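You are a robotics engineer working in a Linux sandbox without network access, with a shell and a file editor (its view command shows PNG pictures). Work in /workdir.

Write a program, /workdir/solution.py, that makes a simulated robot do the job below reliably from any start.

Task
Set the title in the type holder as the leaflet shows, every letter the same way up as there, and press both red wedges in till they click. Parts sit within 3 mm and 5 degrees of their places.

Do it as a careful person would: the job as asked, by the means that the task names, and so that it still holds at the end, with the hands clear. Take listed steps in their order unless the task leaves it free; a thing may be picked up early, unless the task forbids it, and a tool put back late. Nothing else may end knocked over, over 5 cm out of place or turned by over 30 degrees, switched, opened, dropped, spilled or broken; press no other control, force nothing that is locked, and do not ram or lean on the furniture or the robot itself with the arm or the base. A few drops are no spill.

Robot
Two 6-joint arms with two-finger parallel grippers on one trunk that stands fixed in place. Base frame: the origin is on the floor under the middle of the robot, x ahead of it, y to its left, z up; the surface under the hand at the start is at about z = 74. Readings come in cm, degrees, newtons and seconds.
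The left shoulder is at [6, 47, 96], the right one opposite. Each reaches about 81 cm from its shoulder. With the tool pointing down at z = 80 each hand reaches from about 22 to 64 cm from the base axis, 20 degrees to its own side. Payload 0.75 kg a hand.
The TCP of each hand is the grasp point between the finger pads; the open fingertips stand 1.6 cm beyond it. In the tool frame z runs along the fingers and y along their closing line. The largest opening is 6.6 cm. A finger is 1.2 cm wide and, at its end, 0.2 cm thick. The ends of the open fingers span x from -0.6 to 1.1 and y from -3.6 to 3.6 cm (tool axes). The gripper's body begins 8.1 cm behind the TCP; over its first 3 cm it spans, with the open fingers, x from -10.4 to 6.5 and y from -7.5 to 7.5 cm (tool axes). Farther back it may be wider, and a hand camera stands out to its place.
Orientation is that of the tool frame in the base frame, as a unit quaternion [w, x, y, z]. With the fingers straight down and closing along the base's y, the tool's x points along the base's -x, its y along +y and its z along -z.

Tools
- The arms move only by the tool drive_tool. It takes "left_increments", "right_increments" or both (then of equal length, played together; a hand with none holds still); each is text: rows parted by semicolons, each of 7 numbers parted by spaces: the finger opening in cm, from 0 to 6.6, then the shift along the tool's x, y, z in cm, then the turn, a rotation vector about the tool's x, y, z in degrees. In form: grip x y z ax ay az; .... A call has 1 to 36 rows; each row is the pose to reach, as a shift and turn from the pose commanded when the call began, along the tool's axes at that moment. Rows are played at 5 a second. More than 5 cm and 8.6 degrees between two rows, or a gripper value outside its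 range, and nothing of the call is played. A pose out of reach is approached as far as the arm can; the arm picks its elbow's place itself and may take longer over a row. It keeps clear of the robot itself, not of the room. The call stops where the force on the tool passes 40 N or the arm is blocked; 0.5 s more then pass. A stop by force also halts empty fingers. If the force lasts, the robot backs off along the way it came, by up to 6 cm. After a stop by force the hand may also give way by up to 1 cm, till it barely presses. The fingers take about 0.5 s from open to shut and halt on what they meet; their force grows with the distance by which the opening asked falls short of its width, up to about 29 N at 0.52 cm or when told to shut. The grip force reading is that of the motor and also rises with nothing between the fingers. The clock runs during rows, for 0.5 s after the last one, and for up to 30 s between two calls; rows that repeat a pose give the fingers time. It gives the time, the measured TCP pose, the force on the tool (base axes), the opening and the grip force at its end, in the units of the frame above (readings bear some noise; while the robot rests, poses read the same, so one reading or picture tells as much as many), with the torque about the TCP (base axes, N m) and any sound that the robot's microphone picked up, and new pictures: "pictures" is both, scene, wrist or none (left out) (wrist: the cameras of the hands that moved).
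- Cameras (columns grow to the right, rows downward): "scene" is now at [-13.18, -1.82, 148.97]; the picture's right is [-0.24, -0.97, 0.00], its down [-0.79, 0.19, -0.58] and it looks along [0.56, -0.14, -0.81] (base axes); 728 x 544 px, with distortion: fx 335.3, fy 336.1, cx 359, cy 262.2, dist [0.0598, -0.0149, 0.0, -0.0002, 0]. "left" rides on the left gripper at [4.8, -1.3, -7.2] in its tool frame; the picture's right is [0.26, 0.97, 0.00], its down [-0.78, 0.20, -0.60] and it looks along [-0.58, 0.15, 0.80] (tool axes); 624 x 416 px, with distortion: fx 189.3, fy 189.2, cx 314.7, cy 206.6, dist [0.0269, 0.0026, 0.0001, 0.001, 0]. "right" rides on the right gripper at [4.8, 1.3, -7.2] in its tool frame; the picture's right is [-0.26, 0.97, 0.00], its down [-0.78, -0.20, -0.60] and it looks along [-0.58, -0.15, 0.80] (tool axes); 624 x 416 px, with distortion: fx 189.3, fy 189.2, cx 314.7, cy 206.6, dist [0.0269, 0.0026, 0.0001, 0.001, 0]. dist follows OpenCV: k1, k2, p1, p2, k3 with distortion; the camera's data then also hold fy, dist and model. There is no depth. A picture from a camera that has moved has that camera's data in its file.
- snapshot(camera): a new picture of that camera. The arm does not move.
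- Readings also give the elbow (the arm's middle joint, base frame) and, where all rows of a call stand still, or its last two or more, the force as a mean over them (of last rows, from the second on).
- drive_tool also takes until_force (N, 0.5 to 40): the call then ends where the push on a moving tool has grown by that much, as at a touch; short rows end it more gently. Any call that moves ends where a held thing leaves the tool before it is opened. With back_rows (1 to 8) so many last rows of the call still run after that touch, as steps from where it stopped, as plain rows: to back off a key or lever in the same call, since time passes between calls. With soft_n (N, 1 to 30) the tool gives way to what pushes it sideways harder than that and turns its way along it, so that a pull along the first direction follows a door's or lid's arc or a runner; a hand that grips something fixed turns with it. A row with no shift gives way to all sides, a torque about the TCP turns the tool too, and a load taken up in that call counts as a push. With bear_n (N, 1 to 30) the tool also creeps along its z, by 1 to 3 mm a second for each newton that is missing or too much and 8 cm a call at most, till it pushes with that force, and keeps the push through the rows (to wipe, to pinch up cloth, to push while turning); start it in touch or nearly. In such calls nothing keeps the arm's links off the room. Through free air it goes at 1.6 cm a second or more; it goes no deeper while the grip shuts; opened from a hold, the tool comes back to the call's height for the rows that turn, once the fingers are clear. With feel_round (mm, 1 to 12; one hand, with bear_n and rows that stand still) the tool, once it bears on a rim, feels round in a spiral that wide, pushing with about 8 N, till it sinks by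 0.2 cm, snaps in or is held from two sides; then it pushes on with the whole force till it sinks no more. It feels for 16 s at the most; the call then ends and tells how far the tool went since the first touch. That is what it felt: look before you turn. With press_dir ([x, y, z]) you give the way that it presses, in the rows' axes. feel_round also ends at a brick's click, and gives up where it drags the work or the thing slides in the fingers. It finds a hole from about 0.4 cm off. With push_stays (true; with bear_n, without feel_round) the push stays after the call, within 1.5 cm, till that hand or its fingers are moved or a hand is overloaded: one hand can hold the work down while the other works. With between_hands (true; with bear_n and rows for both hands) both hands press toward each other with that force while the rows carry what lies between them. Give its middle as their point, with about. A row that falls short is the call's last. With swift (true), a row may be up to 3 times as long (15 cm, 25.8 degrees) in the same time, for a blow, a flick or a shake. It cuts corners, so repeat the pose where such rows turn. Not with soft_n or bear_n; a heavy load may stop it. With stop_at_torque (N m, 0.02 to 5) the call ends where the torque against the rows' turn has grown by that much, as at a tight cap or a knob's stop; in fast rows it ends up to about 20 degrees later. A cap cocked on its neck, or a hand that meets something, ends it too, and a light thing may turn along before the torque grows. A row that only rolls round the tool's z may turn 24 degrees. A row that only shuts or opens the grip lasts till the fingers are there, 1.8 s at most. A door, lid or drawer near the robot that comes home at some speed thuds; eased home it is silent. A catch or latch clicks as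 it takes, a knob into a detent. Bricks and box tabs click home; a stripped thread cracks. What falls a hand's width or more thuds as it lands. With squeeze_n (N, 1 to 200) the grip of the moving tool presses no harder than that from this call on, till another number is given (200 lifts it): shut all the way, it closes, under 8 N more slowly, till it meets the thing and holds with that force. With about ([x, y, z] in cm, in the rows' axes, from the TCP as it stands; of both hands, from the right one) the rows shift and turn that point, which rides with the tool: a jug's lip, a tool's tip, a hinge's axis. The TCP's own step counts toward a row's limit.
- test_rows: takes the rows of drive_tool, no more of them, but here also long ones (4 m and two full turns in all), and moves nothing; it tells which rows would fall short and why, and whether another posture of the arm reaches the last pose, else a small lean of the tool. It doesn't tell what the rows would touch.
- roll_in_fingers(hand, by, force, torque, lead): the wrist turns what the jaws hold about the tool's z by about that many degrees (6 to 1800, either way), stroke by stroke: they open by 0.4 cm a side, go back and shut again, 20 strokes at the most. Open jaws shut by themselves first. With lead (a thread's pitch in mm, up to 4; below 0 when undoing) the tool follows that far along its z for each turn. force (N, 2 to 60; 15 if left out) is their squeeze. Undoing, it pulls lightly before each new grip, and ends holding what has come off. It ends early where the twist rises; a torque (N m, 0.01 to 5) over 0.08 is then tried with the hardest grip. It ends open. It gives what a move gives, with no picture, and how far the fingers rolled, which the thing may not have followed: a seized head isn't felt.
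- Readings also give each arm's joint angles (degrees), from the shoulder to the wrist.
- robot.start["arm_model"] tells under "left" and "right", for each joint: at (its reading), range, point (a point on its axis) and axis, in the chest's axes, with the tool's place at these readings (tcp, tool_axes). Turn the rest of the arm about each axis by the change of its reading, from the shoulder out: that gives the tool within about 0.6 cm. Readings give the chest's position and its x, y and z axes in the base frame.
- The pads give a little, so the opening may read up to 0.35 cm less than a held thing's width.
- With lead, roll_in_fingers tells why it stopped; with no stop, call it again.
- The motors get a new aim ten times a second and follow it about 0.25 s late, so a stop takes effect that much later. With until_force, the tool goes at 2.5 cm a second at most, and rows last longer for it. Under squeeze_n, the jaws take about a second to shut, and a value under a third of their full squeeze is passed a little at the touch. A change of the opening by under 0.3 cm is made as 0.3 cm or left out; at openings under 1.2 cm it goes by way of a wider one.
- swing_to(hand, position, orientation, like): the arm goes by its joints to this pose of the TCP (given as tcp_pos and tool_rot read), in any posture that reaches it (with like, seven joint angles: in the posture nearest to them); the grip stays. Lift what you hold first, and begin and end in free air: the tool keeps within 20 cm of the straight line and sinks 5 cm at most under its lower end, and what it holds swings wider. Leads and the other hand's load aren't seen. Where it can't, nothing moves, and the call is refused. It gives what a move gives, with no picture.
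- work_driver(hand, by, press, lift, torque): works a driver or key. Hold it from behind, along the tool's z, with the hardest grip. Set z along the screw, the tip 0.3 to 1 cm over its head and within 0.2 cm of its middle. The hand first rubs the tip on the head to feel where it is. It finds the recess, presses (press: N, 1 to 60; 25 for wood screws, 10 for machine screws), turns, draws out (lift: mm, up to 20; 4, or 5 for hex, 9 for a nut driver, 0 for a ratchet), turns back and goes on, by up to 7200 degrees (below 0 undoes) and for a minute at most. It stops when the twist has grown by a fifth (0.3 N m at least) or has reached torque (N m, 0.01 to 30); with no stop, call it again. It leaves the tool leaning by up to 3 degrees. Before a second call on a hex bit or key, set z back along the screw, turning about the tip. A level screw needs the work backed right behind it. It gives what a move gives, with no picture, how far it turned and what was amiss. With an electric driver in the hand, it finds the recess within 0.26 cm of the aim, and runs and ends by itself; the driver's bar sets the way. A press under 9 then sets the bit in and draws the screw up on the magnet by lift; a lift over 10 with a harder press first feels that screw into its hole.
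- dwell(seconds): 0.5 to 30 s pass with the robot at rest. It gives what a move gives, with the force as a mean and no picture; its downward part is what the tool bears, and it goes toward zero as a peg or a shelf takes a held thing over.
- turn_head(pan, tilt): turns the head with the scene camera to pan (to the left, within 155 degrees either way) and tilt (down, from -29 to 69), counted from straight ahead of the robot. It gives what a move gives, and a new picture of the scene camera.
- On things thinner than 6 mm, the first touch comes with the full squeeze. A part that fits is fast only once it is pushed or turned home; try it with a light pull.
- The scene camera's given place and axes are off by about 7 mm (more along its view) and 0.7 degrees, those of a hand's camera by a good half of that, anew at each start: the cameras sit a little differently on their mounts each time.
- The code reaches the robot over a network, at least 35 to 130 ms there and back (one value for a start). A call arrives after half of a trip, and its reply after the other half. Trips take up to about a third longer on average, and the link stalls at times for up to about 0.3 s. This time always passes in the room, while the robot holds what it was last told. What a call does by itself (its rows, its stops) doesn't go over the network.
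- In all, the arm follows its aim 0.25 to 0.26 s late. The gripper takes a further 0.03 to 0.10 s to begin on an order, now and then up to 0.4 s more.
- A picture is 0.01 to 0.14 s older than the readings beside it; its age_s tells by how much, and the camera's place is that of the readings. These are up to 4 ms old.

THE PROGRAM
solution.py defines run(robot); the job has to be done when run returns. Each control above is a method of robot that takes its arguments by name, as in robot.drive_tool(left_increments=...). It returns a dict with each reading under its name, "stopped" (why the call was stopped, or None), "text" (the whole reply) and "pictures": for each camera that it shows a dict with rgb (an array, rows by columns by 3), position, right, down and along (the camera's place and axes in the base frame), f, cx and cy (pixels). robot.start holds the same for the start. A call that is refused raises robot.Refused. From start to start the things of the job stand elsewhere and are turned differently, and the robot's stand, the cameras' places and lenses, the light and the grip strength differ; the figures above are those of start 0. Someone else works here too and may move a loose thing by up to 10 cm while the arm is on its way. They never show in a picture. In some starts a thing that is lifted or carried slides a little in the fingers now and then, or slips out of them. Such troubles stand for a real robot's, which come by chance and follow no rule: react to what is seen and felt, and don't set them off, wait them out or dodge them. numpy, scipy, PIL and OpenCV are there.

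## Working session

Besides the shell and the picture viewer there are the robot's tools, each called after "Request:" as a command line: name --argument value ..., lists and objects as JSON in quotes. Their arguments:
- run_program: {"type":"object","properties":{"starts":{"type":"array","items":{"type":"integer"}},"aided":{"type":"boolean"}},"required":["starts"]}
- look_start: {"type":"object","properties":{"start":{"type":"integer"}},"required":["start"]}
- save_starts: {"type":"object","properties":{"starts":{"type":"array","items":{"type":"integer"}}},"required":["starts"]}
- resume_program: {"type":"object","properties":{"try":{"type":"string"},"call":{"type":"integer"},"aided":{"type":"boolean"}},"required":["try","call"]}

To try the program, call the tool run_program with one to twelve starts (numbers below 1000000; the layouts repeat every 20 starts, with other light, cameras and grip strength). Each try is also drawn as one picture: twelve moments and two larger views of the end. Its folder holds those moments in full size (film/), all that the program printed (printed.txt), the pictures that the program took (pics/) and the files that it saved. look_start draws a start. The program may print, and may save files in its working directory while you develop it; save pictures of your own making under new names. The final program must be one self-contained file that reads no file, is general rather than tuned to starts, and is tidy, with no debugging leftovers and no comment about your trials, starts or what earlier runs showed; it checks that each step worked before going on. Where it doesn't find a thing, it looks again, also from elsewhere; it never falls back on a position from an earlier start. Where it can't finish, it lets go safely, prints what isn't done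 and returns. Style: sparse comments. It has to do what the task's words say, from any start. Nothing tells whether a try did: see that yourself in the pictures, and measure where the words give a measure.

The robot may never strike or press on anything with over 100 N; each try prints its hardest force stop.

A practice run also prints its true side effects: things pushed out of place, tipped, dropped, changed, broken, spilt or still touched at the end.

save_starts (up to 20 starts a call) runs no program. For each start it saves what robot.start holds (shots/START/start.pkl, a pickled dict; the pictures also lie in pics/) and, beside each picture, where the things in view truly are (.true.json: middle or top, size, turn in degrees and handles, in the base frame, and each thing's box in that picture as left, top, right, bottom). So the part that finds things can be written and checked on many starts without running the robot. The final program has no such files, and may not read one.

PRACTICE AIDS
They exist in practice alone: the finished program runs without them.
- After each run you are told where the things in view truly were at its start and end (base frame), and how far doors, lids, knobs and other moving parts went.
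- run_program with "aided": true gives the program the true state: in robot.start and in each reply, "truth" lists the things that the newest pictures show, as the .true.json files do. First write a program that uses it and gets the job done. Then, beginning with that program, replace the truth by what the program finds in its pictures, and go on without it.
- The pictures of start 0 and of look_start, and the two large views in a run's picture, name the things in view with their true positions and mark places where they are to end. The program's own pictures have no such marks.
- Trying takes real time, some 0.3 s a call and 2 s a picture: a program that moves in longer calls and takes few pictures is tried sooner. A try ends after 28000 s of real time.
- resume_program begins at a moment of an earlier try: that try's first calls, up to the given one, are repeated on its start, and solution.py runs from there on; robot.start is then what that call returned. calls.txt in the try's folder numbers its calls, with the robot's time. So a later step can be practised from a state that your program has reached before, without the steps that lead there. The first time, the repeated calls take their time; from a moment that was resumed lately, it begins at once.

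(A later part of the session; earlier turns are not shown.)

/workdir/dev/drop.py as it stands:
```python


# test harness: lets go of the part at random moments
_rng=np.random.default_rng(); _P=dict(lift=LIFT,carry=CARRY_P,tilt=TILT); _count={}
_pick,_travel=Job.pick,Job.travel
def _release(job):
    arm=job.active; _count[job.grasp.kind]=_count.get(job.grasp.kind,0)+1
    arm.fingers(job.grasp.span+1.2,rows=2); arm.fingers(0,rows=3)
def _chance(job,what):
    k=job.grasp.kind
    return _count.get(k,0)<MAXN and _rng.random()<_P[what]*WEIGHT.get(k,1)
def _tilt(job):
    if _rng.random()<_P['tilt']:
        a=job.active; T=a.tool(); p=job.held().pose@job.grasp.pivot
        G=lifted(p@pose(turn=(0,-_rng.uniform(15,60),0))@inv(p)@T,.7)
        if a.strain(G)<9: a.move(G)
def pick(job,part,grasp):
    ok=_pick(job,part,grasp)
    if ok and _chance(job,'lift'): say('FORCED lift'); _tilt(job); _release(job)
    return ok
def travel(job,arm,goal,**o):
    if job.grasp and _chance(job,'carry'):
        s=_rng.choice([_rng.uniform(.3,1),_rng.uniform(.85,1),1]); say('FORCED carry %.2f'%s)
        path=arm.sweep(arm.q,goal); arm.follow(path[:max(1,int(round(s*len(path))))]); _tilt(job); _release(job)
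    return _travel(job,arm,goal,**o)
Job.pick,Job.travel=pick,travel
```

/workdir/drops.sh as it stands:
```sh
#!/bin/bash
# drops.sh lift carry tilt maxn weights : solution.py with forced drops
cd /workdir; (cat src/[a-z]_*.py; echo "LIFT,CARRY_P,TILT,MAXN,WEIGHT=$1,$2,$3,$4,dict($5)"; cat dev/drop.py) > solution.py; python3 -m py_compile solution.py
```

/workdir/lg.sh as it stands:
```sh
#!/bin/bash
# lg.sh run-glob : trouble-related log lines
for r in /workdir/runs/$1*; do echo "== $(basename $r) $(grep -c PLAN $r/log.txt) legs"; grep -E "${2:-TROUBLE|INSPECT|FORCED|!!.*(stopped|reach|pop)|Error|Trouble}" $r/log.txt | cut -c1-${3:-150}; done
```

View /workdir/runs/019_start22/film.png

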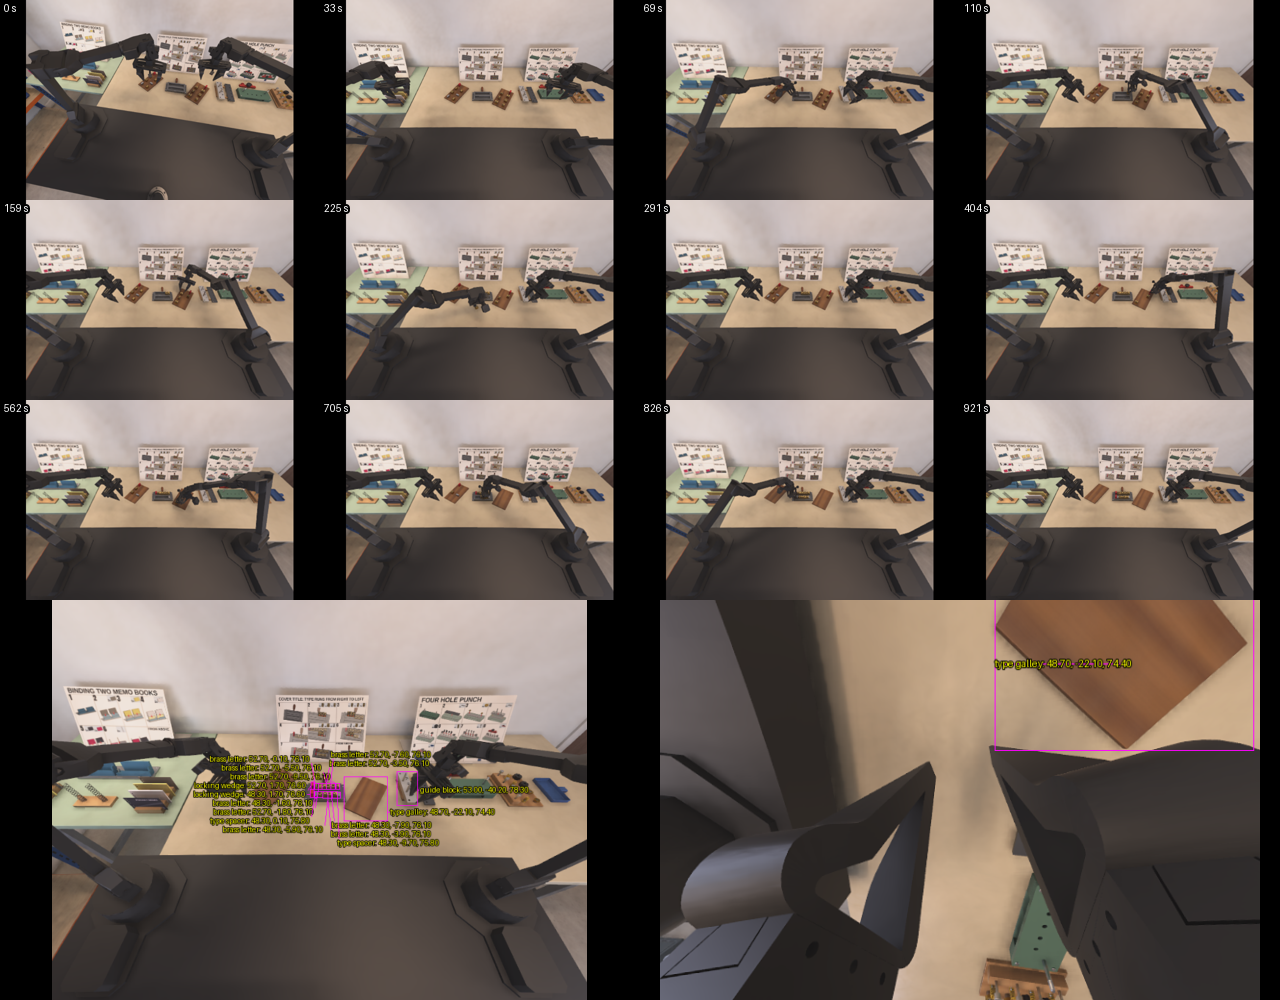

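```bash
cd /workdir && for s in 22 24 26 39; do echo "=== $s"; grep -B9 -A3 "TROUBLE not picked" runs/019_start$s/log.txt | cut -c1-190; done
```

```text
=== 22
  down at [ 0.15 -0.39 -0.35]
   mv l t318 [-11.83   5.54   5.38] err [ 0.19 -0.04  0.34] 0.5 F [-0.3, 0.3, -2.3] g 3.84
  seen [E(-11.8 4.6 -0.14 -0 q0.79/1706!)]
PLAN 1.0 E(-11.8 4.6 -0.14 -0 q0.79/1706!) <E ('r', -90, 30, 0)> E(2.2 2.7 0.92 0 q0.00/0)
   mv l t322 [-15.    30.01  17.  ] err [ 0.18 -0.25  0.24] 0.4 F [3.8, -2.0, -0.4] g 3.84
   mv r t326 [-11.83   3.64   7.58] err [-0.22  0.05 -0.16] 0.3 F [-3.5, -3.4, 0.8] g 3.76
   mv r t328 [-11.83   3.65   5.58] err [-0.04  0.18  0.07] 0.3 F [-3.6, -2.2, 2.1] g 3.76
  seen [E(-7.5 7.9 -0.08 2 q0.73/3478!)]
  relocated [E(-11.3 4.2 -0.14 -0 q0.17/-524)]
TROUBLE not picked
PLAN 1.5 E(-7.5 7.9 -0.08 2 q0.73/3478!) <E ('r', -90, 35, 0)> E(2.2 2.7 0.92 0 q0.00/0)
   mv r t330 [-7.5   6.81  7.54] err [0.04 0.01 0.07] 0.4 F [-4.4, -4.5, 2.0] g 3.76
   mv r t332 [-7.5   6.82  5.54] err [-0.   -0.03 -0.11] 0.1 F [0.1, -0.7, 1.3] g 3.76
=== 24
   mv r t518 [-2.2  -4.65  6.78] err [0.06 0.07 0.03] 0.1 F [-0.5, -0.4, -2.3] g 3.16
  holder [-0.01  0.    0.06 -0.15 -0.12 -0.08] 0.42 1.0
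  SET M(-2.1 -3.8 0.89 -0 q0.80/2137) [ 0.06  0.06 -0.03  0.1   0.07 -0.05]
PLAN 2.8 E(-4.7 15.3 0.07 7 q0.67/1346!) <E ('l', 90, 35, 0)> E(-2.2 -1.4 0.92 0 q0.00/0)
   mv r t523 [-15. -30.  17.] err [0.25 0.03 0.2 ] 0.8 F [4.0, 0.7, -0.7] g 3.16
   mv l t526 [-4.87 16.36  7.69] err [-0.23  0.2  -0.48] 0.9 F [-2.9, 2.3, 0.7] g 3.82
   mv l t527 [-4.88 16.35  5.69] err [ 0.01 -0.07  0.07] 0.3 F [-1.9, 1.5, 0.7] g 3.82
  seen []
  relocated [E(-4.1 15.8 0.06 6 q0.24/-474)]
TROUBLE not picked
   mv l t530 [-4.73 19.33 11.  ] err [ 0.2  -0.08  0.11] 0.6 F [1.1, 0.4, -2.0] g 6.6
  seen [E(-3.6 18.3 0.71 6 q0.90/1104!), spacer(0.6 16.2 0.81 102 q0.84/1733!), O(-0.2 22.1 0.75 14 q0.73/1393!)]
PLAN 3.7 E(-3.6 18.3 0.71 6 q0.90/1104!) <E ('l', 90, 35, 0)> E(-2.2 -1.4 0.92 0 q0.00/0)
=== 26
  down at [ 0.32 -0.2  -0.17]
   mv l t451 [-11.6    5.55   5.23] err [ 0.13 -0.11  0.2 ] 0.5 F [0.8, 0.4, -2.1] g 3.83
  seen [spacer(-11.6 4.7 -0.07 -0 q0.85/1028!)]
PLAN 0.6 spacer(-11.6 4.7 -0.07 -0 q0.85/1028!) <spacer ('r', -90, 24, 0)> spacer(-2.2 -5.3 0.92 0 q0.00/0)
   mv l t456 [-15.  30.  17.] err [ 0.32 -0.19  0.22] 1.2 F [3.8, -2.2, 0.0] g 3.83
   mv r t460 [-11.59   3.89   7.36] err [-0.11  0.02 -0.08] 0.3 F [-3.8, -4.1, 0.2] g 3.86
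   mv r t462 [-11.58   3.89   5.36] err [-0.06 -0.1  -0.19] 0.3 F [-1.2, -2.1, 1.2] g 3.86
  seen []
  relocated [spacer(-11.1 4.7 -0.07 -0 q0.20/-134)]
TROUBLE not picked
   mv r t464 [-11.58   0.73  11.  ] err [ 0.27 -0.02  0.09] 0.5 F [4.0, 3.5, -1.4] g 6.61
  seen [spacer(-17.0 6.4 0.00 -2 q0.60/367!)]
PLAN 2.0 spacer(-17.0 6.4 0.00 -2 q0.60/367!) <spacer ('r', -90, 24, 0)> spacer(-2.2 -5.3 0.92 0 q0.00/0)
--
  in at [-0.03 -0.05 -0.11] [-0.9  3.   3.5]
   mv l t670 [-2.13  5.1   6.25] err [ 0.18 -0.06  0.26] 0.4 F [3.3, -3.3, -2.0] g 3.22
  holder [-0.04 -0.05  0.21 -0.2  -0.15 -0.09] 0.42 2.0
  SET spacer(-2.2 4.3 0.90 -0 q0.64/903) [ 0.04  0.13 -0.02 -0.02  0.02 -0.05]
PLAN 6.7 wedge(12.9 -18.6 0.80 16 q0.92/873!) <wedge ('r', 0, -20, 0)> wedge(-12.0 -5.0 0.00 30 q0.00/0)
   mv l t675 [-15.  30.  17.] err [ 0.04 -0.   -0.08] 0.3 F [3.1, -1.6, -1.0] g 3.22
   mv r t679 [ 12.75 -18.62   9.91] err [ 0.03 -0.16  0.23] 0.4 F [-7.0, -2.6, 0.1] g 2.46
   mv r t681 [ 12.74 -18.62   7.91] err [ 0.06 -0.04 -0.09] 0.2 F [-1.0, -0.1, 1.5] g 2.46
  relocated [wedge(12.9 -18.9 0.78 16 q0.63/500)]
TROUBLE not picked
PLAN 7.3 wedge(12.9 -18.9 0.78 16 q0.63/500) <wedge ('r', 180, 35, 0)> wedge(-11.0 0.0 0.00 -30 q0.00/0)
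   mv r t690 [ 11.92 -19.11   9.44] err [ 0.09 -0.21 -0.06] 0.2 F [4.8, 2.4, -1.9] g 2.46
   mv r t692 [ 11.93 -19.11   7.44] err [-0.   -0.06  0.06] 0.5 F [0.6, 0.3, 2.1] g 2.46
=== 39
PLAN 1.7 wedge(-12.0 -5.2 -0.01 0 q0.89/673!) <wedge ('l', 90, 35, 0)> wedge(2.2 5.7 0.92 0 q0.00/0)
   mv r t434 [-15. -30.  17.] err [-0.05  0.11  0.1 ] 0.6 F [1.9, 1.1, -0.3] g 3.47
   mv l t438 [-11.96  -4.12   8.62] err [-0.22 -0.33  0.12] 0.5 F [-3.8, 4.7, 0.5] g 3.56
   mv l t440 [-11.96  -4.12   6.62] err [ 0.09  0.02 -0.29] 0.3 F [0.4, -0.1, 2.1] g 3.56
  seen [wedge(-12.0 -5.2 -0.06 0 q0.82/733!)]
   mv l t442 [-12.    -4.12   5.06] err [ 0.08  0.03 -0.06] 0.4 F [1.0, -0.7, 1.2] g 3.56
   creep [-0.08 -0.03 -1.39] err [-0.05  0.02  0.09] F [ 0.7 -1.3  0.9]
   creep [ 0.04 -0.02 -0.54] err [-0.19  0.19 -0.32] F [-1.7  2.7  2. ]
  gripped 2.36 [-0.24  0.21 -0.33]
TROUBLE not picked
   mv l t450 [-11.95  -1.16  11.  ] err [-0.02 -0.01  0.28] 0.4 F [0.5, 0.3, -1.7] g 6.57
  seen [wedge(-12.2 -5.1 -0.01 1 q0.85/730!)]
PLAN 4.4 wedge(-12.2 -5.1 -0.01 1 q0.85/730!) <wedge ('l', 90, 30, 0)> wedge(2.2 5.7 0.92 0 q0.00/0)
```

Request:
run_program --starts '[40,41,43,45,47,50,51,53]' --aided true

```text
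start 40: the program ran to its end; ended at 732 s after 361 calls; force stops 0; side effects: none; picture: runs/020_start40/film.png
truly, at the start (base frame, cm): brass letter middle [35.1, -27.0, 76.0], turned -79.0 degrees; brass letter middle [47.5, 19.2, 76.0], turned -101.0 degrees; brass letter middle [44.5, -19.1, 76.0], turned 9.0 degrees; brass letter middle [51.2, 12.0, 76.0], turned -110.0 degrees; brass letter middle [40.8, 14.7, 76.0], turned -105.0 degrees; brass letter middle [39.2, -20.1, 76.0], turned -76.0 degrees; type spacer middle [46.0, 13.4, 75.7], turned 169.0 degrees; brass letter middle [34.0, -21.1, 76.0], turned -77.0 degrees; brass letter middle [52.7, 17.8, 76.0], turned -105.0 degrees; brass letter middle [45.6, -25.0, 76.0], turned -74.0 degrees; brass letter middle [40.3, -26.0, 76.0], turned 13.0 degrees; type spacer middle [42.3, 20.5, 75.7], turned -105.0 degrees; locking wedge middle [57.8, 16.5, 76.4], turned -109.0 degrees; locking wedge middle [50.9, -24.0, 76.4], turned -79.0 degrees; type galley middle [49.3, 15.6, 74.4], turned -105.0 degrees; type galley middle [42.4, -22.5, 74.4], turned -79.0 degrees
truly, at the end (base frame, cm): brass letter middle [52.7, -9.5, 76.1], turned -90.0 degrees; brass letter middle [48.3, -1.6, 76.1], turned -90.0 degrees; brass letter middle [52.7, -5.5, 76.1], turned -90.0 degrees; brass letter middle [52.7, -3.5, 76.1], turned -90.0 degrees; brass letter middle [48.3, -5.9, 76.1], turned -90.0 degrees; brass letter middle [52.7, -0.1, 76.1], turned -90.0 degrees; type spacer middle [48.3, 0.3, 75.8], turned 89.0 degrees; brass letter middle [48.3, -7.9, 76.1], turned -90.0 degrees; brass letter middle [52.7, -1.8, 76.1], turned -90.0 degrees; brass letter middle [48.3, -3.9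, 76.1], turned -90.0 degrees; brass letter middle [52.7, -7.6, 76.1], turned -90.0 degrees; type spacer middle [48.3, -9.7, 75.8], turned -90.0 degrees; locking wedge middle [52.7, 1.7, 76.6], turned -90.0 degrees; locking wedge middle [48.3, 1.7, 76.6], turned -91.0 degrees; type galley middle [42.4, -22.5, 74.4], turned -79.0 degrees; guide block middle [53.0, -40.2, 78.3], turned 0.0 degrees
The title is set and both wedges have clicked.

start 41: the program ran to its end; ended at 760 s after 390 calls; force stops 0; side effects: none; picture: runs/020_start41/film.png
truly, at the start (base frame, cm): brass letter middle [44.7, -28.7, 76.0], turned -92.0 degrees; brass letter middle [36.2, 16.6, 76.0], turned -75.0 degrees; brass letter middle [55.6, -23.1, 76.0], turned -4.0 degrees; brass letter middle [42.7, 11.8, 76.0], turned -84.0 degrees; brass letter middle [32.2, 9.7, 76.0], turned -79.0 degrees; brass letter middle [50.2, -22.9, 76.0], turned -89.0 degrees; type spacer middle [37.4, 10.7, 75.7], turned -165.0 degrees; brass letter middle [44.9, -22.7, 76.0], turned -90.0 degrees; brass letter middle [41.5, 17.7, 76.0], turned -79.0 degrees; brass letter middle [55.4, -29.1, 76.0], turned -87.0 degrees; brass letter middle [50.0, -28.9, 76.0], turned 0.0 degrees; type spacer middle [31.0, 15.6, 75.7], turned -79.0 degrees; locking wedge middle [46.7, 18.7, 76.4], turned -83.0 degrees; locking wedge middle [60.7, -29.2, 76.4], turned -92.0 degrees; type galley middle [39.5, 14.2, 74.4], turned -79.0 degrees; type galley middle [52.8, -26.0, 74.4], turned -92.0 degrees
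truly, at the end (base frame, cm): brass letter middle [52.7, -9.5, 76.1], turned -90.0 degrees; brass letter middle [48.3, -1.6, 76.1], turned -90.0 degrees; brass letter middle [52.7, -5.5, 76.1], turned -90.0 degrees; brass letter middle [52.7, -3.5, 76.1], turned -90.0 degrees; brass letter middle [52.7, -1.8, 76.1], turned -90.0 degrees; brass letter middle [52.7, -0.1, 76.1], turned -90.0 degrees; type spacer middle [48.3, -9.7, 75.8], turned -90.0 degrees; brass letter middle [48.3, -7.9, 76.1], turned -90.0 degrees; brass letter middle [48.3, -5.9, 76.1], turned -90.0 degrees; brass letter middle [48.3, -3.9, 76.1], turned -90.0 degrees; brass letter middle [52.7, -7.6, 76.1], turned -90.0 degrees; type spacer middle [48.3, 0.1, 75.8], turned 90.0 degrees; locking wedge middle [52.7, 1.7, 76.6], turned -90.0 degrees; locking wedge middle [48.3, 1.7, 76.6], turned -91.0 degrees; type galley middle [39.5, 14.2, 74.4], turned -79.0 degrees; guide block middle [53.0, -40.2, 78.3], turned 0.0 degrees
The title is set and both wedges have clicked.

start 43: the program ran to its end; ended at 634 s after 321 calls; force stops 0; side effects: none; picture: runs/020_start43/film.png
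truly, at the start (base frame, cm): brass letter middle [41.7, -27.6, 76.0], turned -73.0 degrees; brass letter middle [39.9, 14.6, 76.0], turned -75.0 degrees; brass letter middle [50.1, -18.7, 76.0], turned 15.0 degrees; brass letter middle [46.3, 9.8, 76.0], turned -84.0 degrees; brass letter middle [35.8, 7.7, 76.0], turned -79.0 degrees; brass letter middle [45.0, -20.3, 76.0], turned -70.0 degrees; type spacer middle [41.0, 8.7, 75.7], turned -165.0 degrees; brass letter middle [39.9, -21.8, 76.0], turned -71.0 degrees; brass letter middle [45.2, 15.7, 76.0], turned -79.0 degrees; brass letter middle [51.9, -24.4, 76.0], turned -68.0 degrees; brass letter middle [46.7, -26.0, 76.0], turned 19.0 degrees; type spacer middle [34.7, 13.6, 75.7], turned -79.0 degrees; locking wedge middle [50.3, 16.7, 76.4], turned -83.0 degrees; locking wedge middle [57.0, -22.9, 76.4], turned -73.0 degrees; type galley middle [48.4, -22.4, 74.4], turned -73.0 degrees; type galley middle [43.1, 12.2, 74.4], turned -79.0 degrees
truly, at the end (base frame, cm): brass letter middle [52.7, -9.5, 76.1], turned -90.0 degrees; brass letter middle [48.3, -1.6, 76.1], turned -90.0 degrees; brass letter middle [52.7, -5.5, 76.1], turned -90.0 degrees; brass letter middle [52.7, -3.5, 76.1], turned -90.0 degrees; brass letter middle [52.7, -1.8, 76.1], turned -91.0 degrees; brass letter middle [52.7, 0.0, 76.1], turned -90.0 degrees; type spacer middle [48.3, -9.7, 75.8], turned -90.0 degrees; brass letter middle [48.3, -7.9, 76.1], turned -90.0 degrees; brass letter middle [48.3, -5.9, 76.1], turned -90.0 degrees; brass letter middle [48.3, -3.9, 76.1], turned -90.0 degrees; brass letter middle [52.7, -7.6, 76.1], turned -90.0 degrees; type spacer middle [48.3, 0.1, 75.8], turned 90.0 degrees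; locking wedge middle [52.7, 1.7, 76.6], turned -90.0 degrees; locking wedge middle [48.3, 1.7, 76.6], turned -91.0 degrees; type galley middle [43.1, 12.2, 74.4], turned -79.0 degrees; type galley middle [48.4, -22.3, 74.4], turned -73.0 degrees
The title is set and both wedges have clicked.

start 45: the program ran to its end; ended at 674 s after 351 calls; force stops 0; side effects: none; picture: runs/020_start45/film.png
truly, at the start (base frame, cm): brass letter middle [37.4, -21.5, 76.0], turned -112.0 degrees; brass letter middle [43.1, 17.7, 76.0], turned -81.0 degrees; brass letter middle [49.6, -20.0, 76.0], turned -24.0 degrees; brass letter middle [49.0, 12.2, 76.0], turned -90.0 degrees; brass letter middle [38.3, 11.3, 76.0], turned -85.0 degrees; brass letter middle [44.6, -18.0, 76.0], turned -109.0 degrees; type spacer middle [43.6, 11.8, 75.7], turned -171.0 degrees; brass letter middle [39.7, -15.9, 76.0], turned -110.0 degrees; brass letter middle [48.5, 18.2, 76.0], turned -85.0 degrees; brass letter middle [47.3, -25.6, 76.0], turned -107.0 degrees; brass letter middle [42.3, -23.5, 76.0], turned -20.0 degrees; type spacer middle [37.8, 17.3, 75.7], turned -85.0 degrees; locking wedge middle [53.7, 18.7, 76.4], turned -89.0 degrees; locking wedge middle [52.2, -27.6, 76.4], turned -112.0 degrees; type galley middle [46.0, 15.0, 74.4], turned -85.0 degrees; type galley middle [45.9, -21.8, 74.4], turned -112.0 degrees
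truly, at the end (base frame, cm): brass letter middle [52.7, -9.5, 76.1], turned -90.0 degrees; brass letter middle [48.3, -1.6, 76.1], turned -90.0 degrees; brass letter middle [52.7, -5.5, 76.1], turned -90.0 degrees; brass letter middle [52.7, -3.5, 76.1], turned -90.0 degrees; brass letter middle [52.7, -1.8, 76.1], turned -90.0 degrees; brass letter middle [52.7, -0.1, 76.1], turned -91.0 degrees; type spacer middle [48.3, -9.7, 75.8], turned -90.0 degrees; brass letter middle [48.3, -7.9, 76.1], turned -90.0 degrees; brass letter middle [48.3, -5.9, 76.1], turned -90.0 degrees; brass letter middle [48.3, -3.9, 76.1], turned -90.0 degrees; brass letter middle [52.7, -7.6, 76.1], turned -90.0 degrees; type spacer middle [48.3, 0.2, 75.8], turned -90.0 degrees; locking wedge middle [52.7, 1.7, 76.6], turned -90.0 degrees; locking wedge middle [48.3, 1.6, 76.6], turned -91.0 degrees; type galley middle [46.0, 15.0, 74.4], turned -85.0 degrees; type galley middle [45.9, -21.8, 74.4], turned -112.0 degrees
The title is set and both wedges have clicked.

start 47: the program ran to its end; ended at 677 s after 356 calls; force stops 0; side effects: none; picture: runs/020_start47/film.png
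truly, at the start (base frame, cm): brass letter middle [36.2, -25.3, 76.0], turned -81.0 degrees; brass letter middle [43.5, 19.4, 76.0], turned -85.0 degrees; brass letter middle [45.8, -17.7, 76.0], turned 7.0 degrees; brass letter middle [49.0, 13.5, 76.0], turned -94.0 degrees; brass letter middle [38.3, 13.3, 76.0], turned -89.0 degrees; brass letter middle [40.5, -18.5, 76.0], turned -78.0 degrees; type spacer middle [43.6, 13.4, 75.7], turned -175.0 degrees; brass letter middle [35.2, -19.3, 76.0], turned -79.0 degrees; brass letter middle [48.9, 19.5, 76.0], turned -89.0 degrees; brass letter middle [46.8, -23.6, 76.0], turned -76.0 degrees; brass letter middle [41.4, -24.4, 76.0], turned 11.0 degrees; type spacer middle [38.2, 19.3, 75.7], turned -89.0 degrees; locking wedge middle [54.2, 19.6, 76.4], turned -93.0 degrees; locking wedge middle [52.0, -22.7, 76.4], turned -81.0 degrees; type galley middle [46.2, 16.5, 74.4], turned -89.0 degrees; type galley middle [43.6, -21.0, 74.4], turned -81.0 degrees
truly, at the end (base frame, cm): brass letter middle [52.7, -9.5, 76.1], turned -90.0 degrees; brass letter middle [48.3, -1.6, 76.1], turned -90.0 degrees; brass letter middle [52.7, -5.5, 76.1], turned -90.0 degrees; brass letter middle [52.7, -3.5, 76.1], turned -90.0 degrees; brass letter middle [52.7, -1.8, 76.1], turned -90.0 degrees; brass letter middle [52.7, -0.1, 76.1], turned -90.0 degrees; type spacer middle [48.3, 0.1, 75.8], turned -90.0 degrees; brass letter middle [48.3, -7.9, 76.1], turned -90.0 degrees; brass letter middle [48.3, -5.9, 76.1], turned -90.0 degrees; brass letter middle [48.3, -3.9, 76.1], turned -90.0 degrees; brass letter middle [52.7, -7.6, 76.1], turned -90.0 degrees; type spacer middle [48.3, -9.7, 75.8], turned -90.0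 degrees; locking wedge middle [52.7, 1.6, 76.6], turned -91.0 degrees; locking wedge middle [48.3, 1.7, 76.6], turned 90.0 degrees; type galley middle [46.2, 16.5, 74.4], turned -89.0 degrees; type galley middle [43.6, -21.0, 74.4], turned -81.0 degrees
The title is set and both wedges have clicked.

start 50: the program ran to its end; ended at 723 s after 353 calls; force stops 0; side effects: none; picture: runs/020_start50/film.png
truly, at the start (base frame, cm): brass letter middle [41.6, -27.6, 76.0], turned -94.0 degrees; brass letter middle [43.6, 19.7, 76.0], turned -77.0 degrees; brass letter middle [52.7, -22.4, 76.0], turned -6.0 degrees; brass letter middle [49.8, 14.6, 76.0], turned -86.0 degrees; brass letter middle [39.2, 13.0, 76.0], turned -81.0 degrees; brass letter middle [47.3, -22.0, 76.0], turned -91.0 degrees; type spacer middle [44.5, 13.8, 75.7], turned -167.0 degrees; brass letter middle [42.1, -21.7, 76.0], turned -92.0 degrees; brass letter middle [48.9, 20.5, 76.0], turned -81.0 degrees; brass letter middle [52.3, -28.4, 76.0], turned -89.0 degrees; brass letter middle [46.9, -28.0, 76.0], turned -2.0 degrees; type spacer middle [38.3, 18.9, 75.7], turned -81.0 degrees; locking wedge middle [54.2, 21.3, 76.4], turned -85.0 degrees; locking wedge middle [57.6, -28.8, 76.4], turned -94.0 degrees; type galley middle [49.8, -25.2, 74.4], turned -94.0 degrees; type galley middle [46.7, 17.1, 74.4], turned -81.0 degrees
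truly, at the end (base frame, cm): brass letter middle [52.7, -9.5, 76.1], turned -90.0 degrees; brass letter middle [48.3, -1.6, 76.1], turned -90.0 degrees; brass letter middle [52.7, -5.5, 76.1], turned -90.0 degrees; brass letter middle [52.7, -3.5, 76.1], turned -90.0 degrees; brass letter middle [48.3, -5.9, 76.1], turned -90.0 degrees; brass letter middle [52.7, -0.1, 76.1], turned -90.0 degrees; type spacer middle [48.3, -9.7, 75.8], turned -90.0 degrees; brass letter middle [48.3, -7.9, 76.1], turned -90.0 degrees; brass letter middle [52.7, -1.8, 76.1], turned -90.0 degrees; brass letter middle [48.3, -3.9, 76.1], turned -90.0 degrees; brass letter middle [52.7, -7.6, 76.1], turned -90.0 degrees; type spacer middle [48.3, 0.2, 75.8], turned -90.0 degrees; locking wedge middle [52.7, 1.7, 76.6], turned -90.0 degrees; locking wedge middle [48.3, 1.7, 76.6], turned -90.0 degrees; type galley middle [46.7, 17.1, 74.4], turned -81.0 degrees; type galley middle [49.8, -25.2, 74.4], turned -94.0 degrees
The title is set and both wedges have clicked.

start 51: the program ran to its end; ended at 827 s after 403 calls; force stops 0; side effects: none; picture: runs/020_start51/film.png
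truly, at the start (base frame, cm): brass letter middle [45.4, -26.2, 76.0], turned -95.0 degrees; brass letter middle [43.0, 19.7, 76.0], turned -72.0 degrees; brass letter middle [56.6, -21.1, 76.0], turned -7.0 degrees; brass letter middle [49.7, 15.2, 76.0], turned -81.0 degrees; brass letter middle [39.3, 12.5, 76.0], turned -76.0 degrees; brass letter middle [51.2, -20.7, 76.0], turned -92.0 degrees; type spacer middle [44.5, 13.9, 75.7], turned -162.0 degrees; brass letter middle [45.9, -20.2, 76.0], turned -93.0 degrees; brass letter middle [48.2, 21.0, 76.0], turned -76.0 degrees; brass letter middle [56.1, -27.1, 76.0], turned -90.0 degrees; brass letter middle [50.7, -26.6, 76.0], turned -3.0 degrees; type spacer middle [37.8, 18.3, 75.7], turned -76.0 degrees; locking wedge middle [53.3, 22.3, 76.4], turned -80.0 degrees; locking wedge middle [61.3, -27.6, 76.4], turned -95.0 degrees; type galley middle [53.6, -23.9, 74.4], turned -95.0 degrees; type galley middle [46.3, 17.4, 74.4], turned -76.0 degrees
truly, at the end (base frame, cm): brass letter middle [52.7, -9.5, 76.1], turned -90.0 degrees; brass letter middle [48.3, -1.6, 76.1], turned -90.0 degrees; brass letter middle [52.7, -5.5, 76.1], turned -90.0 degrees; brass letter middle [52.7, -3.5, 76.1], turned -90.0 degrees; brass letter middle [48.3, -5.9, 76.1], turned -90.0 degrees; brass letter middle [52.7, -0.1, 76.1], turned -90.0 degrees; type spacer middle [48.3, -9.7, 75.8], turned -90.0 degrees; brass letter middle [48.3, -7.9, 76.1], turned -90.0 degrees; brass letter middle [52.7, -1.8, 76.1], turned -90.0 degrees; brass letter middle [48.3, -3.9, 76.1], turned -90.0 degrees; brass letter middle [52.7, -7.6, 76.1], turned -90.0 degrees; type spacer middle [48.3, 0.1, 75.8], turned -89.0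 degrees; locking wedge middle [52.7, 1.7, 76.6], turned -90.0 degrees; locking wedge middle [48.3, 1.7, 76.6], turned -91.0 degrees; type galley middle [46.3, 17.4, 74.4], turned -76.0 degrees; guide block middle [53.0, -40.2, 78.3], turned 0.0 degrees
The title is set and both wedges have clicked.

start 53: the program ran to its end; ended at 764 s after 389 calls; force stops 0; side effects: none; picture: runs/020_start53/film.png
truly, at the start (base frame, cm): brass letter middle [33.3, -21.4, 76.0], turned -100.0 degrees; brass letter middle [44.1, 17.0, 76.0], turned -88.0 degrees; brass letter middle [44.9, -17.3, 76.0], turned -12.0 degrees; brass letter middle [49.2, 10.8, 76.0], turned -97.0 degrees; brass letter middle [38.5, 11.2, 76.0], turned -92.0 degrees; brass letter middle [39.6, -16.4, 76.0], turned -97.0 degrees; type spacer middle [43.8, 11.0, 75.7], turned -178.0 degrees; brass letter middle [34.3, -15.5, 76.0], turned -98.0 degrees; brass letter middle [49.5, 16.7, 76.0], turned -92.0 degrees; brass letter middle [43.9, -23.2, 76.0], turned -95.0 degrees; brass letter middle [38.6, -22.3, 76.0], turned -8.0 degrees; type spacer middle [38.8, 17.2, 75.7], turned -92.0 degrees; locking wedge middle [54.8, 16.5, 76.4], turned -96.0 degrees; locking wedge middle [49.1, -24.1, 76.4], turned -100.0 degrees; type galley middle [41.7, -19.8, 74.4], turned -100.0 degrees; type galley middle [46.7, 13.9, 74.4], turned -92.0 degrees
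truly, at the end (base frame, cm): brass letter middle [52.7, -9.5, 76.1], turned -90.0 degrees; brass letter middle [48.3, -1.6, 76.1], turned -90.0 degrees; brass letter middle [52.7, -5.5, 76.1], turned -90.0 degrees; brass letter middle [52.7, -3.5, 76.1], turned -90.0 degrees; brass letter middle [52.7, -1.8, 76.1], turned -90.0 degrees; brass letter middle [52.7, -0.1, 76.1], turned -89.0 degrees; type spacer middle [48.3, 0.1, 75.8], turned 90.0 degrees; brass letter middle [48.3, -7.9, 76.1], turned -90.0 degrees; brass letter middle [48.3, -5.9, 76.1], turned -90.0 degrees; brass letter middle [48.3, -3.9, 76.1], turned -90.0 degrees; brass letter middle [52.7, -7.6, 76.1], turned -90.0 degrees; type spacer middle [48.3, -9.7, 75.8], turned -90.0 degrees; locking wedge middle [52.7, 1.7, 76.6], turned -90.0 degrees; locking wedge middle [48.3, 1.7, 76.6], turned -90.0 degrees; type galley middle [41.7, -19.8, 74.4], turned -100.0 degrees; type galley middle [46.7, 13.9, 74.4], turned -92.0 degrees
The title is set and both wedges have clicked.
```

```bash
cd /workdir && ./lg.sh 020; for r in runs/01[3-8]*; do echo $r $(grep -c "TROUBLE dropped" $r/log.txt) $(grep -c FORCED $r/log.txt); done
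```

```text
== 020_start40 17 legs
== 020_start41 20 legs
TROUBLE not picked
== 020_start43 15 legs
== 020_start45 16 legs
== 020_start47 16 legs
== 020_start50 17 legs
== 020_start51 20 legs
TROUBLE not picked
== 020_start53 19 legs
   !! 501.2 [] stopped in row 8 (right hand): the held thing left the tool; the commanded pose is now the measured one []
TROUBLE dropped at [-11.85   4.99   6.22] pick E
  INSPECT E [-13.15   2.85] E(-13.0 2.8 -0.16 33 up[ 0.01  1.   -0.01] q0.79/2974) [0.79 2.97 0.73 2.72]
runs/013_start7 0 0
runs/014_start13 0 0
runs/014_start4 0 0
runs/014_start6 0 0
runs/015_start0 0 0
runs/015_start10 0 0
runs/015_start11 3 0
runs/016_start14 7 7
runs/016_start15 6 6
runs/017_start16 5 5
runs/017_start17 7 7
runs/017_start18 8 7
runs/018_start1 8 8
runs/018_start19 9 8
runs/018_start2 4 4
runs/018_start8 0 0
```

```bash
cd /workdir && ./drops.sh 0.17 0.1 0.2 2 wedge=2.5,spacer=1.5
```

```text
(no output)
```

Request:
run_program --starts '[62,68,79,76,64,66]' --aided true

```text
start 62: the program ran to its end; ended at 1692 s after 678 calls; force stops 0; side effects: none; picture: runs/021_start62/film.png
truly, at the start (base frame, cm): brass letter middle [40.2, -20.7, 76.0], turned -120.0 degrees; brass letter middle [53.9, 22.8, 76.0], turned -118.0 degrees; brass letter middle [52.5, -20.9, 76.0], turned -32.0 degrees; brass letter middle [55.3, 14.9, 76.0], turned -127.0 degrees; brass letter middle [46.2, 20.5, 76.0], turned -122.0 degrees; brass letter middle [47.9, -18.2, 76.0], turned -117.0 degrees; type spacer middle [50.7, 17.7, 75.7], turned 152.0 degrees; brass letter middle [43.3, -15.5, 76.0], turned -118.0 degrees; brass letter middle [58.5, 20.0, 76.0], turned -122.0 degrees; brass letter middle [49.5, -26.1, 76.0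], turned -115.0 degrees; brass letter middle [44.8, -23.4, 76.0], turned -28.0 degrees; type spacer middle [49.4, 25.6, 75.7], turned -122.0 degrees; locking wedge middle [63.0, 17.2, 76.4], turned -126.0 degrees; locking wedge middle [54.0, -28.8, 76.4], turned -120.0 degrees; type galley middle [54.6, 18.9, 74.4], turned -122.0 degrees; type galley middle [48.7, -22.2, 74.4], turned -120.0 degrees
truly, at the end (base frame, cm): brass letter middle [52.7, -9.5, 76.1], turned -90.0 degrees; brass letter middle [48.3, -1.6, 76.1], turned -90.0 degrees; brass letter middle [52.7, -5.5, 76.1], turned -90.0 degrees; brass letter middle [52.7, -3.5, 76.1], turned -90.0 degrees; brass letter middle [52.7, -1.8, 76.1], turned -90.0 degrees; brass letter middle [52.7, 0.0, 76.1], turned -90.0 degrees; type spacer middle [48.3, 0.2, 75.8], turned 90.0 degrees; brass letter middle [48.3, -7.9, 76.1], turned -90.0 degrees; brass letter middle [48.3, -5.9, 76.1], turned -90.0 degrees; brass letter middle [48.3, -3.9, 76.1], turned -90.0 degrees; brass letter middle [52.7, -7.6, 76.1], turned -90.0 degrees; type spacer middle [48.3, -9.7, 75.9], turned -90.0 degrees; locking wedge middle [48.3, 1.7, 76.6], turned 89.0 degrees; locking wedge middle [52.7, 1.7, 76.6], turned -90.0 degrees; guide block middle [53.0, -40.2, 78.3], turned 0.0 degrees; type galley middle [48.6, -22.2, 74.4], turned -121.0 degrees
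The title is set and both wedges have clicked.

start 68: the program ran to its end; ended at 1243 s after 573 calls; force stops 0; side effects: none; picture: runs/021_start68/film.png
truly, at the start (base frame, cm): brass letter middle [36.6, -28.5, 76.0], turned -70.0 degrees; brass letter middle [47.6, 20.5, 76.0], turned -108.0 degrees; brass letter middle [44.6, -19.2, 76.0], turned 18.0 degrees; brass letter middle [50.4, 13.0, 76.0], turned -117.0 degrees; brass letter middle [40.5, 16.9, 76.0], turned -112.0 degrees; brass letter middle [39.5, -21.1, 76.0], turned -67.0 degrees; type spacer middle [45.4, 15.0, 75.7], turned 162.0 degrees; brass letter middle [34.5, -22.9, 76.0], turned -68.0 degrees; brass letter middle [52.6, 18.6, 76.0], turned -112.0 degrees; brass letter middle [46.7, -24.8, 76.0], turned -65.0 degrees; brass letter middle [41.6, -26.7, 76.0], turned 22.0 degrees; type spacer middle [42.7, 22.5, 75.7], turned -112.0 degrees; locking wedge middle [57.5, 16.6, 76.4], turned -116.0 degrees; locking wedge middle [51.6, -22.9, 76.4], turned -70.0 degrees; type galley middle [43.1, -22.9, 74.4], turned -70.0 degrees; type galley middle [49.0, 16.8, 74.4], turned -112.0 degrees
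truly, at the end (base frame, cm): brass letter middle [52.7, -9.5, 76.1], turned -90.0 degrees; brass letter middle [48.3, -1.6, 76.1], turned -90.0 degrees; brass letter middle [52.7, -5.5, 76.1], turned -90.0 degrees; brass letter middle [52.7, -3.5, 76.1], turned -90.0 degrees; brass letter middle [52.7, -1.8, 76.1], turned -90.0 degrees; brass letter middle [52.7, -0.1, 76.1], turned -90.0 degrees; type spacer middle [48.3, 0.2, 75.8], turned 90.0 degrees; brass letter middle [48.3, -7.9, 76.1], turned -90.0 degrees; brass letter middle [48.3, -5.9, 76.1], turned -90.0 degrees; brass letter middle [48.3, -3.9, 76.1], turned -90.0 degrees; brass letter middle [52.7, -7.6, 76.1], turned -90.0 degrees; type spacer middle [48.3, -9.7, 75.8], turned 90.0 degrees; locking wedge middle [48.3, 1.7, 76.6], turned -91.0 degrees; locking wedge middle [52.7, 1.7, 76.6], turned -91.0 degrees; type galley middle [43.1, -22.9, 74.4], turned -70.0 degrees; type galley middle [49.0, 16.8, 74.4], turned -112.0 degrees
The title is set and both wedges have clicked.

start 79: the program ran to its end; ended at 1211 s after 531 calls; force stops 1, the hardest at 42 N; side effects: none; picture: runs/021_start79/film.png
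truly, at the start (base frame, cm): brass letter middle [40.4, -26.8, 76.0], turned -78.0 degrees; brass letter middle [52.8, 20.0, 76.0], turned -92.0 degrees; brass letter middle [49.5, -18.6, 76.0], turned 10.0 degrees; brass letter middle [57.5, 13.5, 76.0], turned -101.0 degrees; brass letter middle [46.9, 14.7, 76.0], turned -96.0 degrees; brass letter middle [44.2, -19.8, 76.0], turned -75.0 degrees; type spacer middle [52.2, 14.1, 75.7], turned 178.0 degrees; brass letter middle [39.1, -20.9, 76.0], turned -76.0 degrees; brass letter middle [58.2, 19.4, 76.0], turned -96.0 degrees; brass letter middle [50.8, -24.5, 76.0], turned -73.0 degrees; brass letter middle [45.5, -25.7, 76.0], turned 14.0 degrees; type spacer middle [47.6, 20.6, 75.7], turned -96.0 degrees; locking wedge middle [63.5, 18.9, 76.4], turned -100.0 degrees; locking wedge middle [56.0, -23.4, 76.4], turned -78.0 degrees; type galley middle [55.2, 16.8, 74.4], turned -96.0 degrees; type galley middle [47.5, -22.1, 74.4], turned -78.0 degrees
truly, at the end (base frame, cm): brass letter middle [52.7, -9.5, 76.1], turned -90.0 degrees; brass letter middle [48.3, -1.6, 76.1], turned -90.0 degrees; brass letter middle [52.7, -5.5, 76.1], turned -90.0 degrees; brass letter middle [52.7, -3.5, 76.1], turned -90.0 degrees; brass letter middle [48.3, -5.9, 76.1], turned -90.0 degrees; brass letter middle [52.7, -0.1, 76.1], turned -89.0 degrees; type spacer middle [48.3, -9.7, 75.8], turned -90.0 degrees; brass letter middle [48.3, -7.9, 76.1], turned -90.0 degrees; brass letter middle [52.7, -1.8, 76.1], turned -90.0 degrees; brass letter middle [48.3, -3.9, 76.1], turned -90.0 degrees; brass letter middle [52.7, -7.6, 76.1], turned -90.0 degrees; type spacer middle [48.3, 0.1, 75.8], turned -91.0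 degrees; locking wedge middle [52.7, 1.7, 76.6], turned -90.0 degrees; locking wedge middle [48.3, 1.7, 76.6], turned 89.0 degrees; type galley middle [47.5, -22.1, 74.4], turned -78.0 degrees; guide block middle [53.0, -40.2, 78.3], turned 0.0 degrees
The title is set and both wedges have clicked.

start 76: the program ran to its end; ended at 861 s after 395 calls; force stops 0; side effects: none; picture: runs/021_start76/film.png
truly, at the start (base frame, cm): brass letter middle [41.2, -31.2, 76.0], turned -74.0 degrees; brass letter middle [34.8, 15.5, 76.0], turned -57.0 degrees; brass letter middle [49.8, -22.5, 76.0], turned 14.0 degrees; brass letter middle [42.4, 12.8, 76.0], turned -66.0 degrees; brass letter middle [33.0, 7.7, 76.0], turned -61.0 degrees; brass letter middle [44.6, -24.0, 76.0], turned -71.0 degrees; type spacer middle [37.7, 10.3, 75.7], turned -147.0 degrees; brass letter middle [39.5, -25.5, 76.0], turned -72.0 degrees; brass letter middle [39.5, 18.1, 76.0], turned -61.0 degrees; brass letter middle [51.5, -28.2, 76.0], turned -69.0 degrees; brass letter middle [46.3, -29.7, 76.0], turned 18.0 degrees; type spacer middle [30.1, 13.0, 75.7], turned -61.0 degrees; locking wedge middle [44.2, 20.6, 76.4], turned -65.0 degrees; locking wedge middle [56.6, -26.7, 76.4], turned -74.0 degrees; type galley middle [38.6, 14.2, 74.4], turned -61.0 degrees; type galley middle [48.1, -26.1, 74.4], turned -74.0 degrees
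truly, at the end (base frame, cm): brass letter middle [52.7, -9.5, 76.1], turned -90.0 degrees; brass letter middle [48.3, -1.6, 76.1], turned -90.0 degrees; brass letter middle [52.7, -5.5, 76.1], turned -90.0 degrees; brass letter middle [52.7, -3.5, 76.1], turned -90.0 degrees; brass letter middle [52.7, -1.8, 76.1], turned -90.0 degrees; brass letter middle [52.7, -0.1, 76.1], turned -90.0 degrees; type spacer middle [48.3, -9.7, 75.8], turned -90.0 degrees; brass letter middle [48.3, -7.9, 76.1], turned -90.0 degrees; brass letter middle [48.3, -5.9, 76.1], turned -90.0 degrees; brass letter middle [48.3, -3.9, 76.1], turned -90.0 degrees; brass letter middle [52.7, -7.6, 76.1], turned -90.0 degrees; type spacer middle [48.3, 0.3, 75.8], turned 90.0 degrees; locking wedge middle [52.7, 1.7, 76.6], turned 90.0 degrees; locking wedge middle [48.3, 1.7, 76.6], turned -90.0 degrees; type galley middle [38.6, 14.2, 74.4], turned -62.0 degrees; type galley middle [48.0, -26.1, 74.4], turned -74.0 degrees
The title is set and both wedges have clicked.

start 64: the program ran to its end; ended at 1132 s after 265 calls; force stops 0; side effects: none; picture: runs/021_start64/film.png
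truly, at the start (base frame, cm): brass letter middle [32.7, -21.0, 76.0], turned -118.0 degrees; brass letter middle [50.6, 18.2, 76.0], turned -78.0 degrees; brass letter middle [45.0, -20.7, 76.0], turned -30.0 degrees; brass letter middle [56.7, 13.0, 76.0], turned -87.0 degrees; brass letter middle [46.1, 11.6, 76.0], turned -82.0 degrees; brass letter middle [40.2, -18.2, 76.0], turned -115.0 degrees; type spacer middle [51.4, 12.3, 75.7], turned -168.0 degrees; brass letter middle [35.6, -15.7, 76.0], turned -116.0 degrees; brass letter middle [55.9, 18.9, 76.0], turned -82.0 degrees; brass letter middle [42.2, -26.0, 76.0], turned -113.0 degrees; brass letter middle [37.4, -23.5, 76.0], turned -26.0 degrees; type spacer middle [45.3, 17.5, 75.7], turned -82.0 degrees; locking wedge middle [61.2, 19.7, 76.4], turned -86.0 degrees; locking wedge middle [46.9, -28.5, 76.4], turned -118.0 degrees; type galley middle [41.2, -22.1, 74.4], turned -118.0 degrees; type galley middle [53.7, 15.6, 74.4], turned -82.0 degrees
truly, at the end (base frame, cm): brass letter middle [52.7, -9.5, 76.1], turned -90.0 degrees; brass letter middle [50.6, 18.2, 76.0], turned -78.0 degrees; brass letter middle [52.7, -5.5, 76.1], turned -90.0 degrees; brass letter middle [52.6, -2.5, 76.5], turned -90.0 degrees; brass letter middle [46.1, 11.6, 76.0], turned -82.0 degrees; brass letter middle [40.2, -18.2, 76.0], turned -115.0 degrees; type spacer middle [51.4, 12.3, 75.7], turned -168.0 degrees; brass letter middle [35.6, -15.7, 76.0], turned -116.0 degrees; brass letter middle [55.9, 18.9, 76.0], turned -82.0 degrees; brass letter middle [42.2, -26.0, 76.0], turned -113.0 degrees; brass letter middle [52.7, -7.6, 76.1], turned -90.0 degrees; type spacer middle [45.3, 17.5, 75.7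], turned -82.0 degrees; locking wedge middle [61.2, 19.7, 76.4], turned -86.0 degrees; locking wedge middle [46.9, -28.5, 76.4], turned -118.0 degrees; type galley middle [41.2, -22.1, 74.4], turned -118.0 degrees; guide block middle [53.0, -40.2, 78.3], turned 0.0 degrees
Stopped: too many tries have failed. Not set: K, E, T, wedge, spacer, M, E, M, O, spacer, wedge.

start 66: the program ran to its end; ended at 2018 s after 635 calls; force stops 0; side effects: none; picture: runs/021_start66/film.png
truly, at the start (base frame, cm): brass letter middle [47.7, -27.2, 76.0], turned -74.0 degrees; brass letter middle [46.8, 15.8, 76.0], turned -93.0 degrees; brass letter middle [56.4, -18.5, 76.0], turned 14.0 degrees; brass letter middle [51.4, 9.2, 76.0], turned -102.0 degrees; brass letter middle [40.8, 10.5, 76.0], turned -97.0 degrees; brass letter middle [51.2, -20.0, 76.0], turned -71.0 degrees; type spacer middle [46.1, 9.8, 75.7], turned 177.0 degrees; brass letter middle [46.1, -21.4, 76.0], turned -72.0 degrees; brass letter middle [52.1, 15.1, 76.0], turned -97.0 degrees; brass letter middle [58.0, -24.3, 76.0], turned -69.0 degrees; brass letter middle [52.8, -25.8, 76.0], turned 18.0 degrees; type spacer middle [41.5, 16.4, 75.7], turned -97.0 degrees; locking wedge middle [57.4, 14.5, 76.4], turned -101.0 degrees; locking wedge middle [63.1, -22.9, 76.4], turned -74.0 degrees; type galley middle [49.1, 12.5, 74.4], turned -97.0 degrees; type galley middle [54.6, -22.1, 74.4], turned -74.0 degrees
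truly, at the end (base frame, cm): brass letter middle [52.7, -9.5, 76.1], turned -90.0 degrees; brass letter middle [52.7, -7.6, 76.1], turned 90.0 degrees; brass letter middle [52.7, -5.5, 76.1], turned -90.0 degrees; brass letter middle [52.7, -3.5, 76.1], turned -90.0 degrees; brass letter middle [52.7, -1.8, 76.1], turned -90.0 degrees; brass letter middle [52.7, -0.1, 76.1], turned -90.0 degrees; type spacer middle [46.1, 9.8, 75.7], turned 177.0 degrees; brass letter middle [46.1, -21.4, 76.0], turned -72.0 degrees; brass letter middle [52.1, 15.1, 76.0], turned -97.0 degrees; brass letter middle [58.0, -24.3, 76.0], turned -69.0 degrees; brass letter middle [62.2, -7.5, 75.3], turned -137.0 degrees; type spacer middle [41.5, 16.4, 75.7], turned -97.0 degrees; locking wedge middle [34.5, -3.4, 75.2], turned -33.0 degrees; locking wedge middle [63.1, -22.9, 76.4], turned -74.0 degrees; guide block middle [53.0, -40.2, 78.3], turned 0.0 degrees; type galley middle [49.1, 12.5, 74.4], turned -97.0 degrees
Stopped: too many tries have failed. Not set: wedge, spacer, M, E, M, O, spacer, wedge.
```

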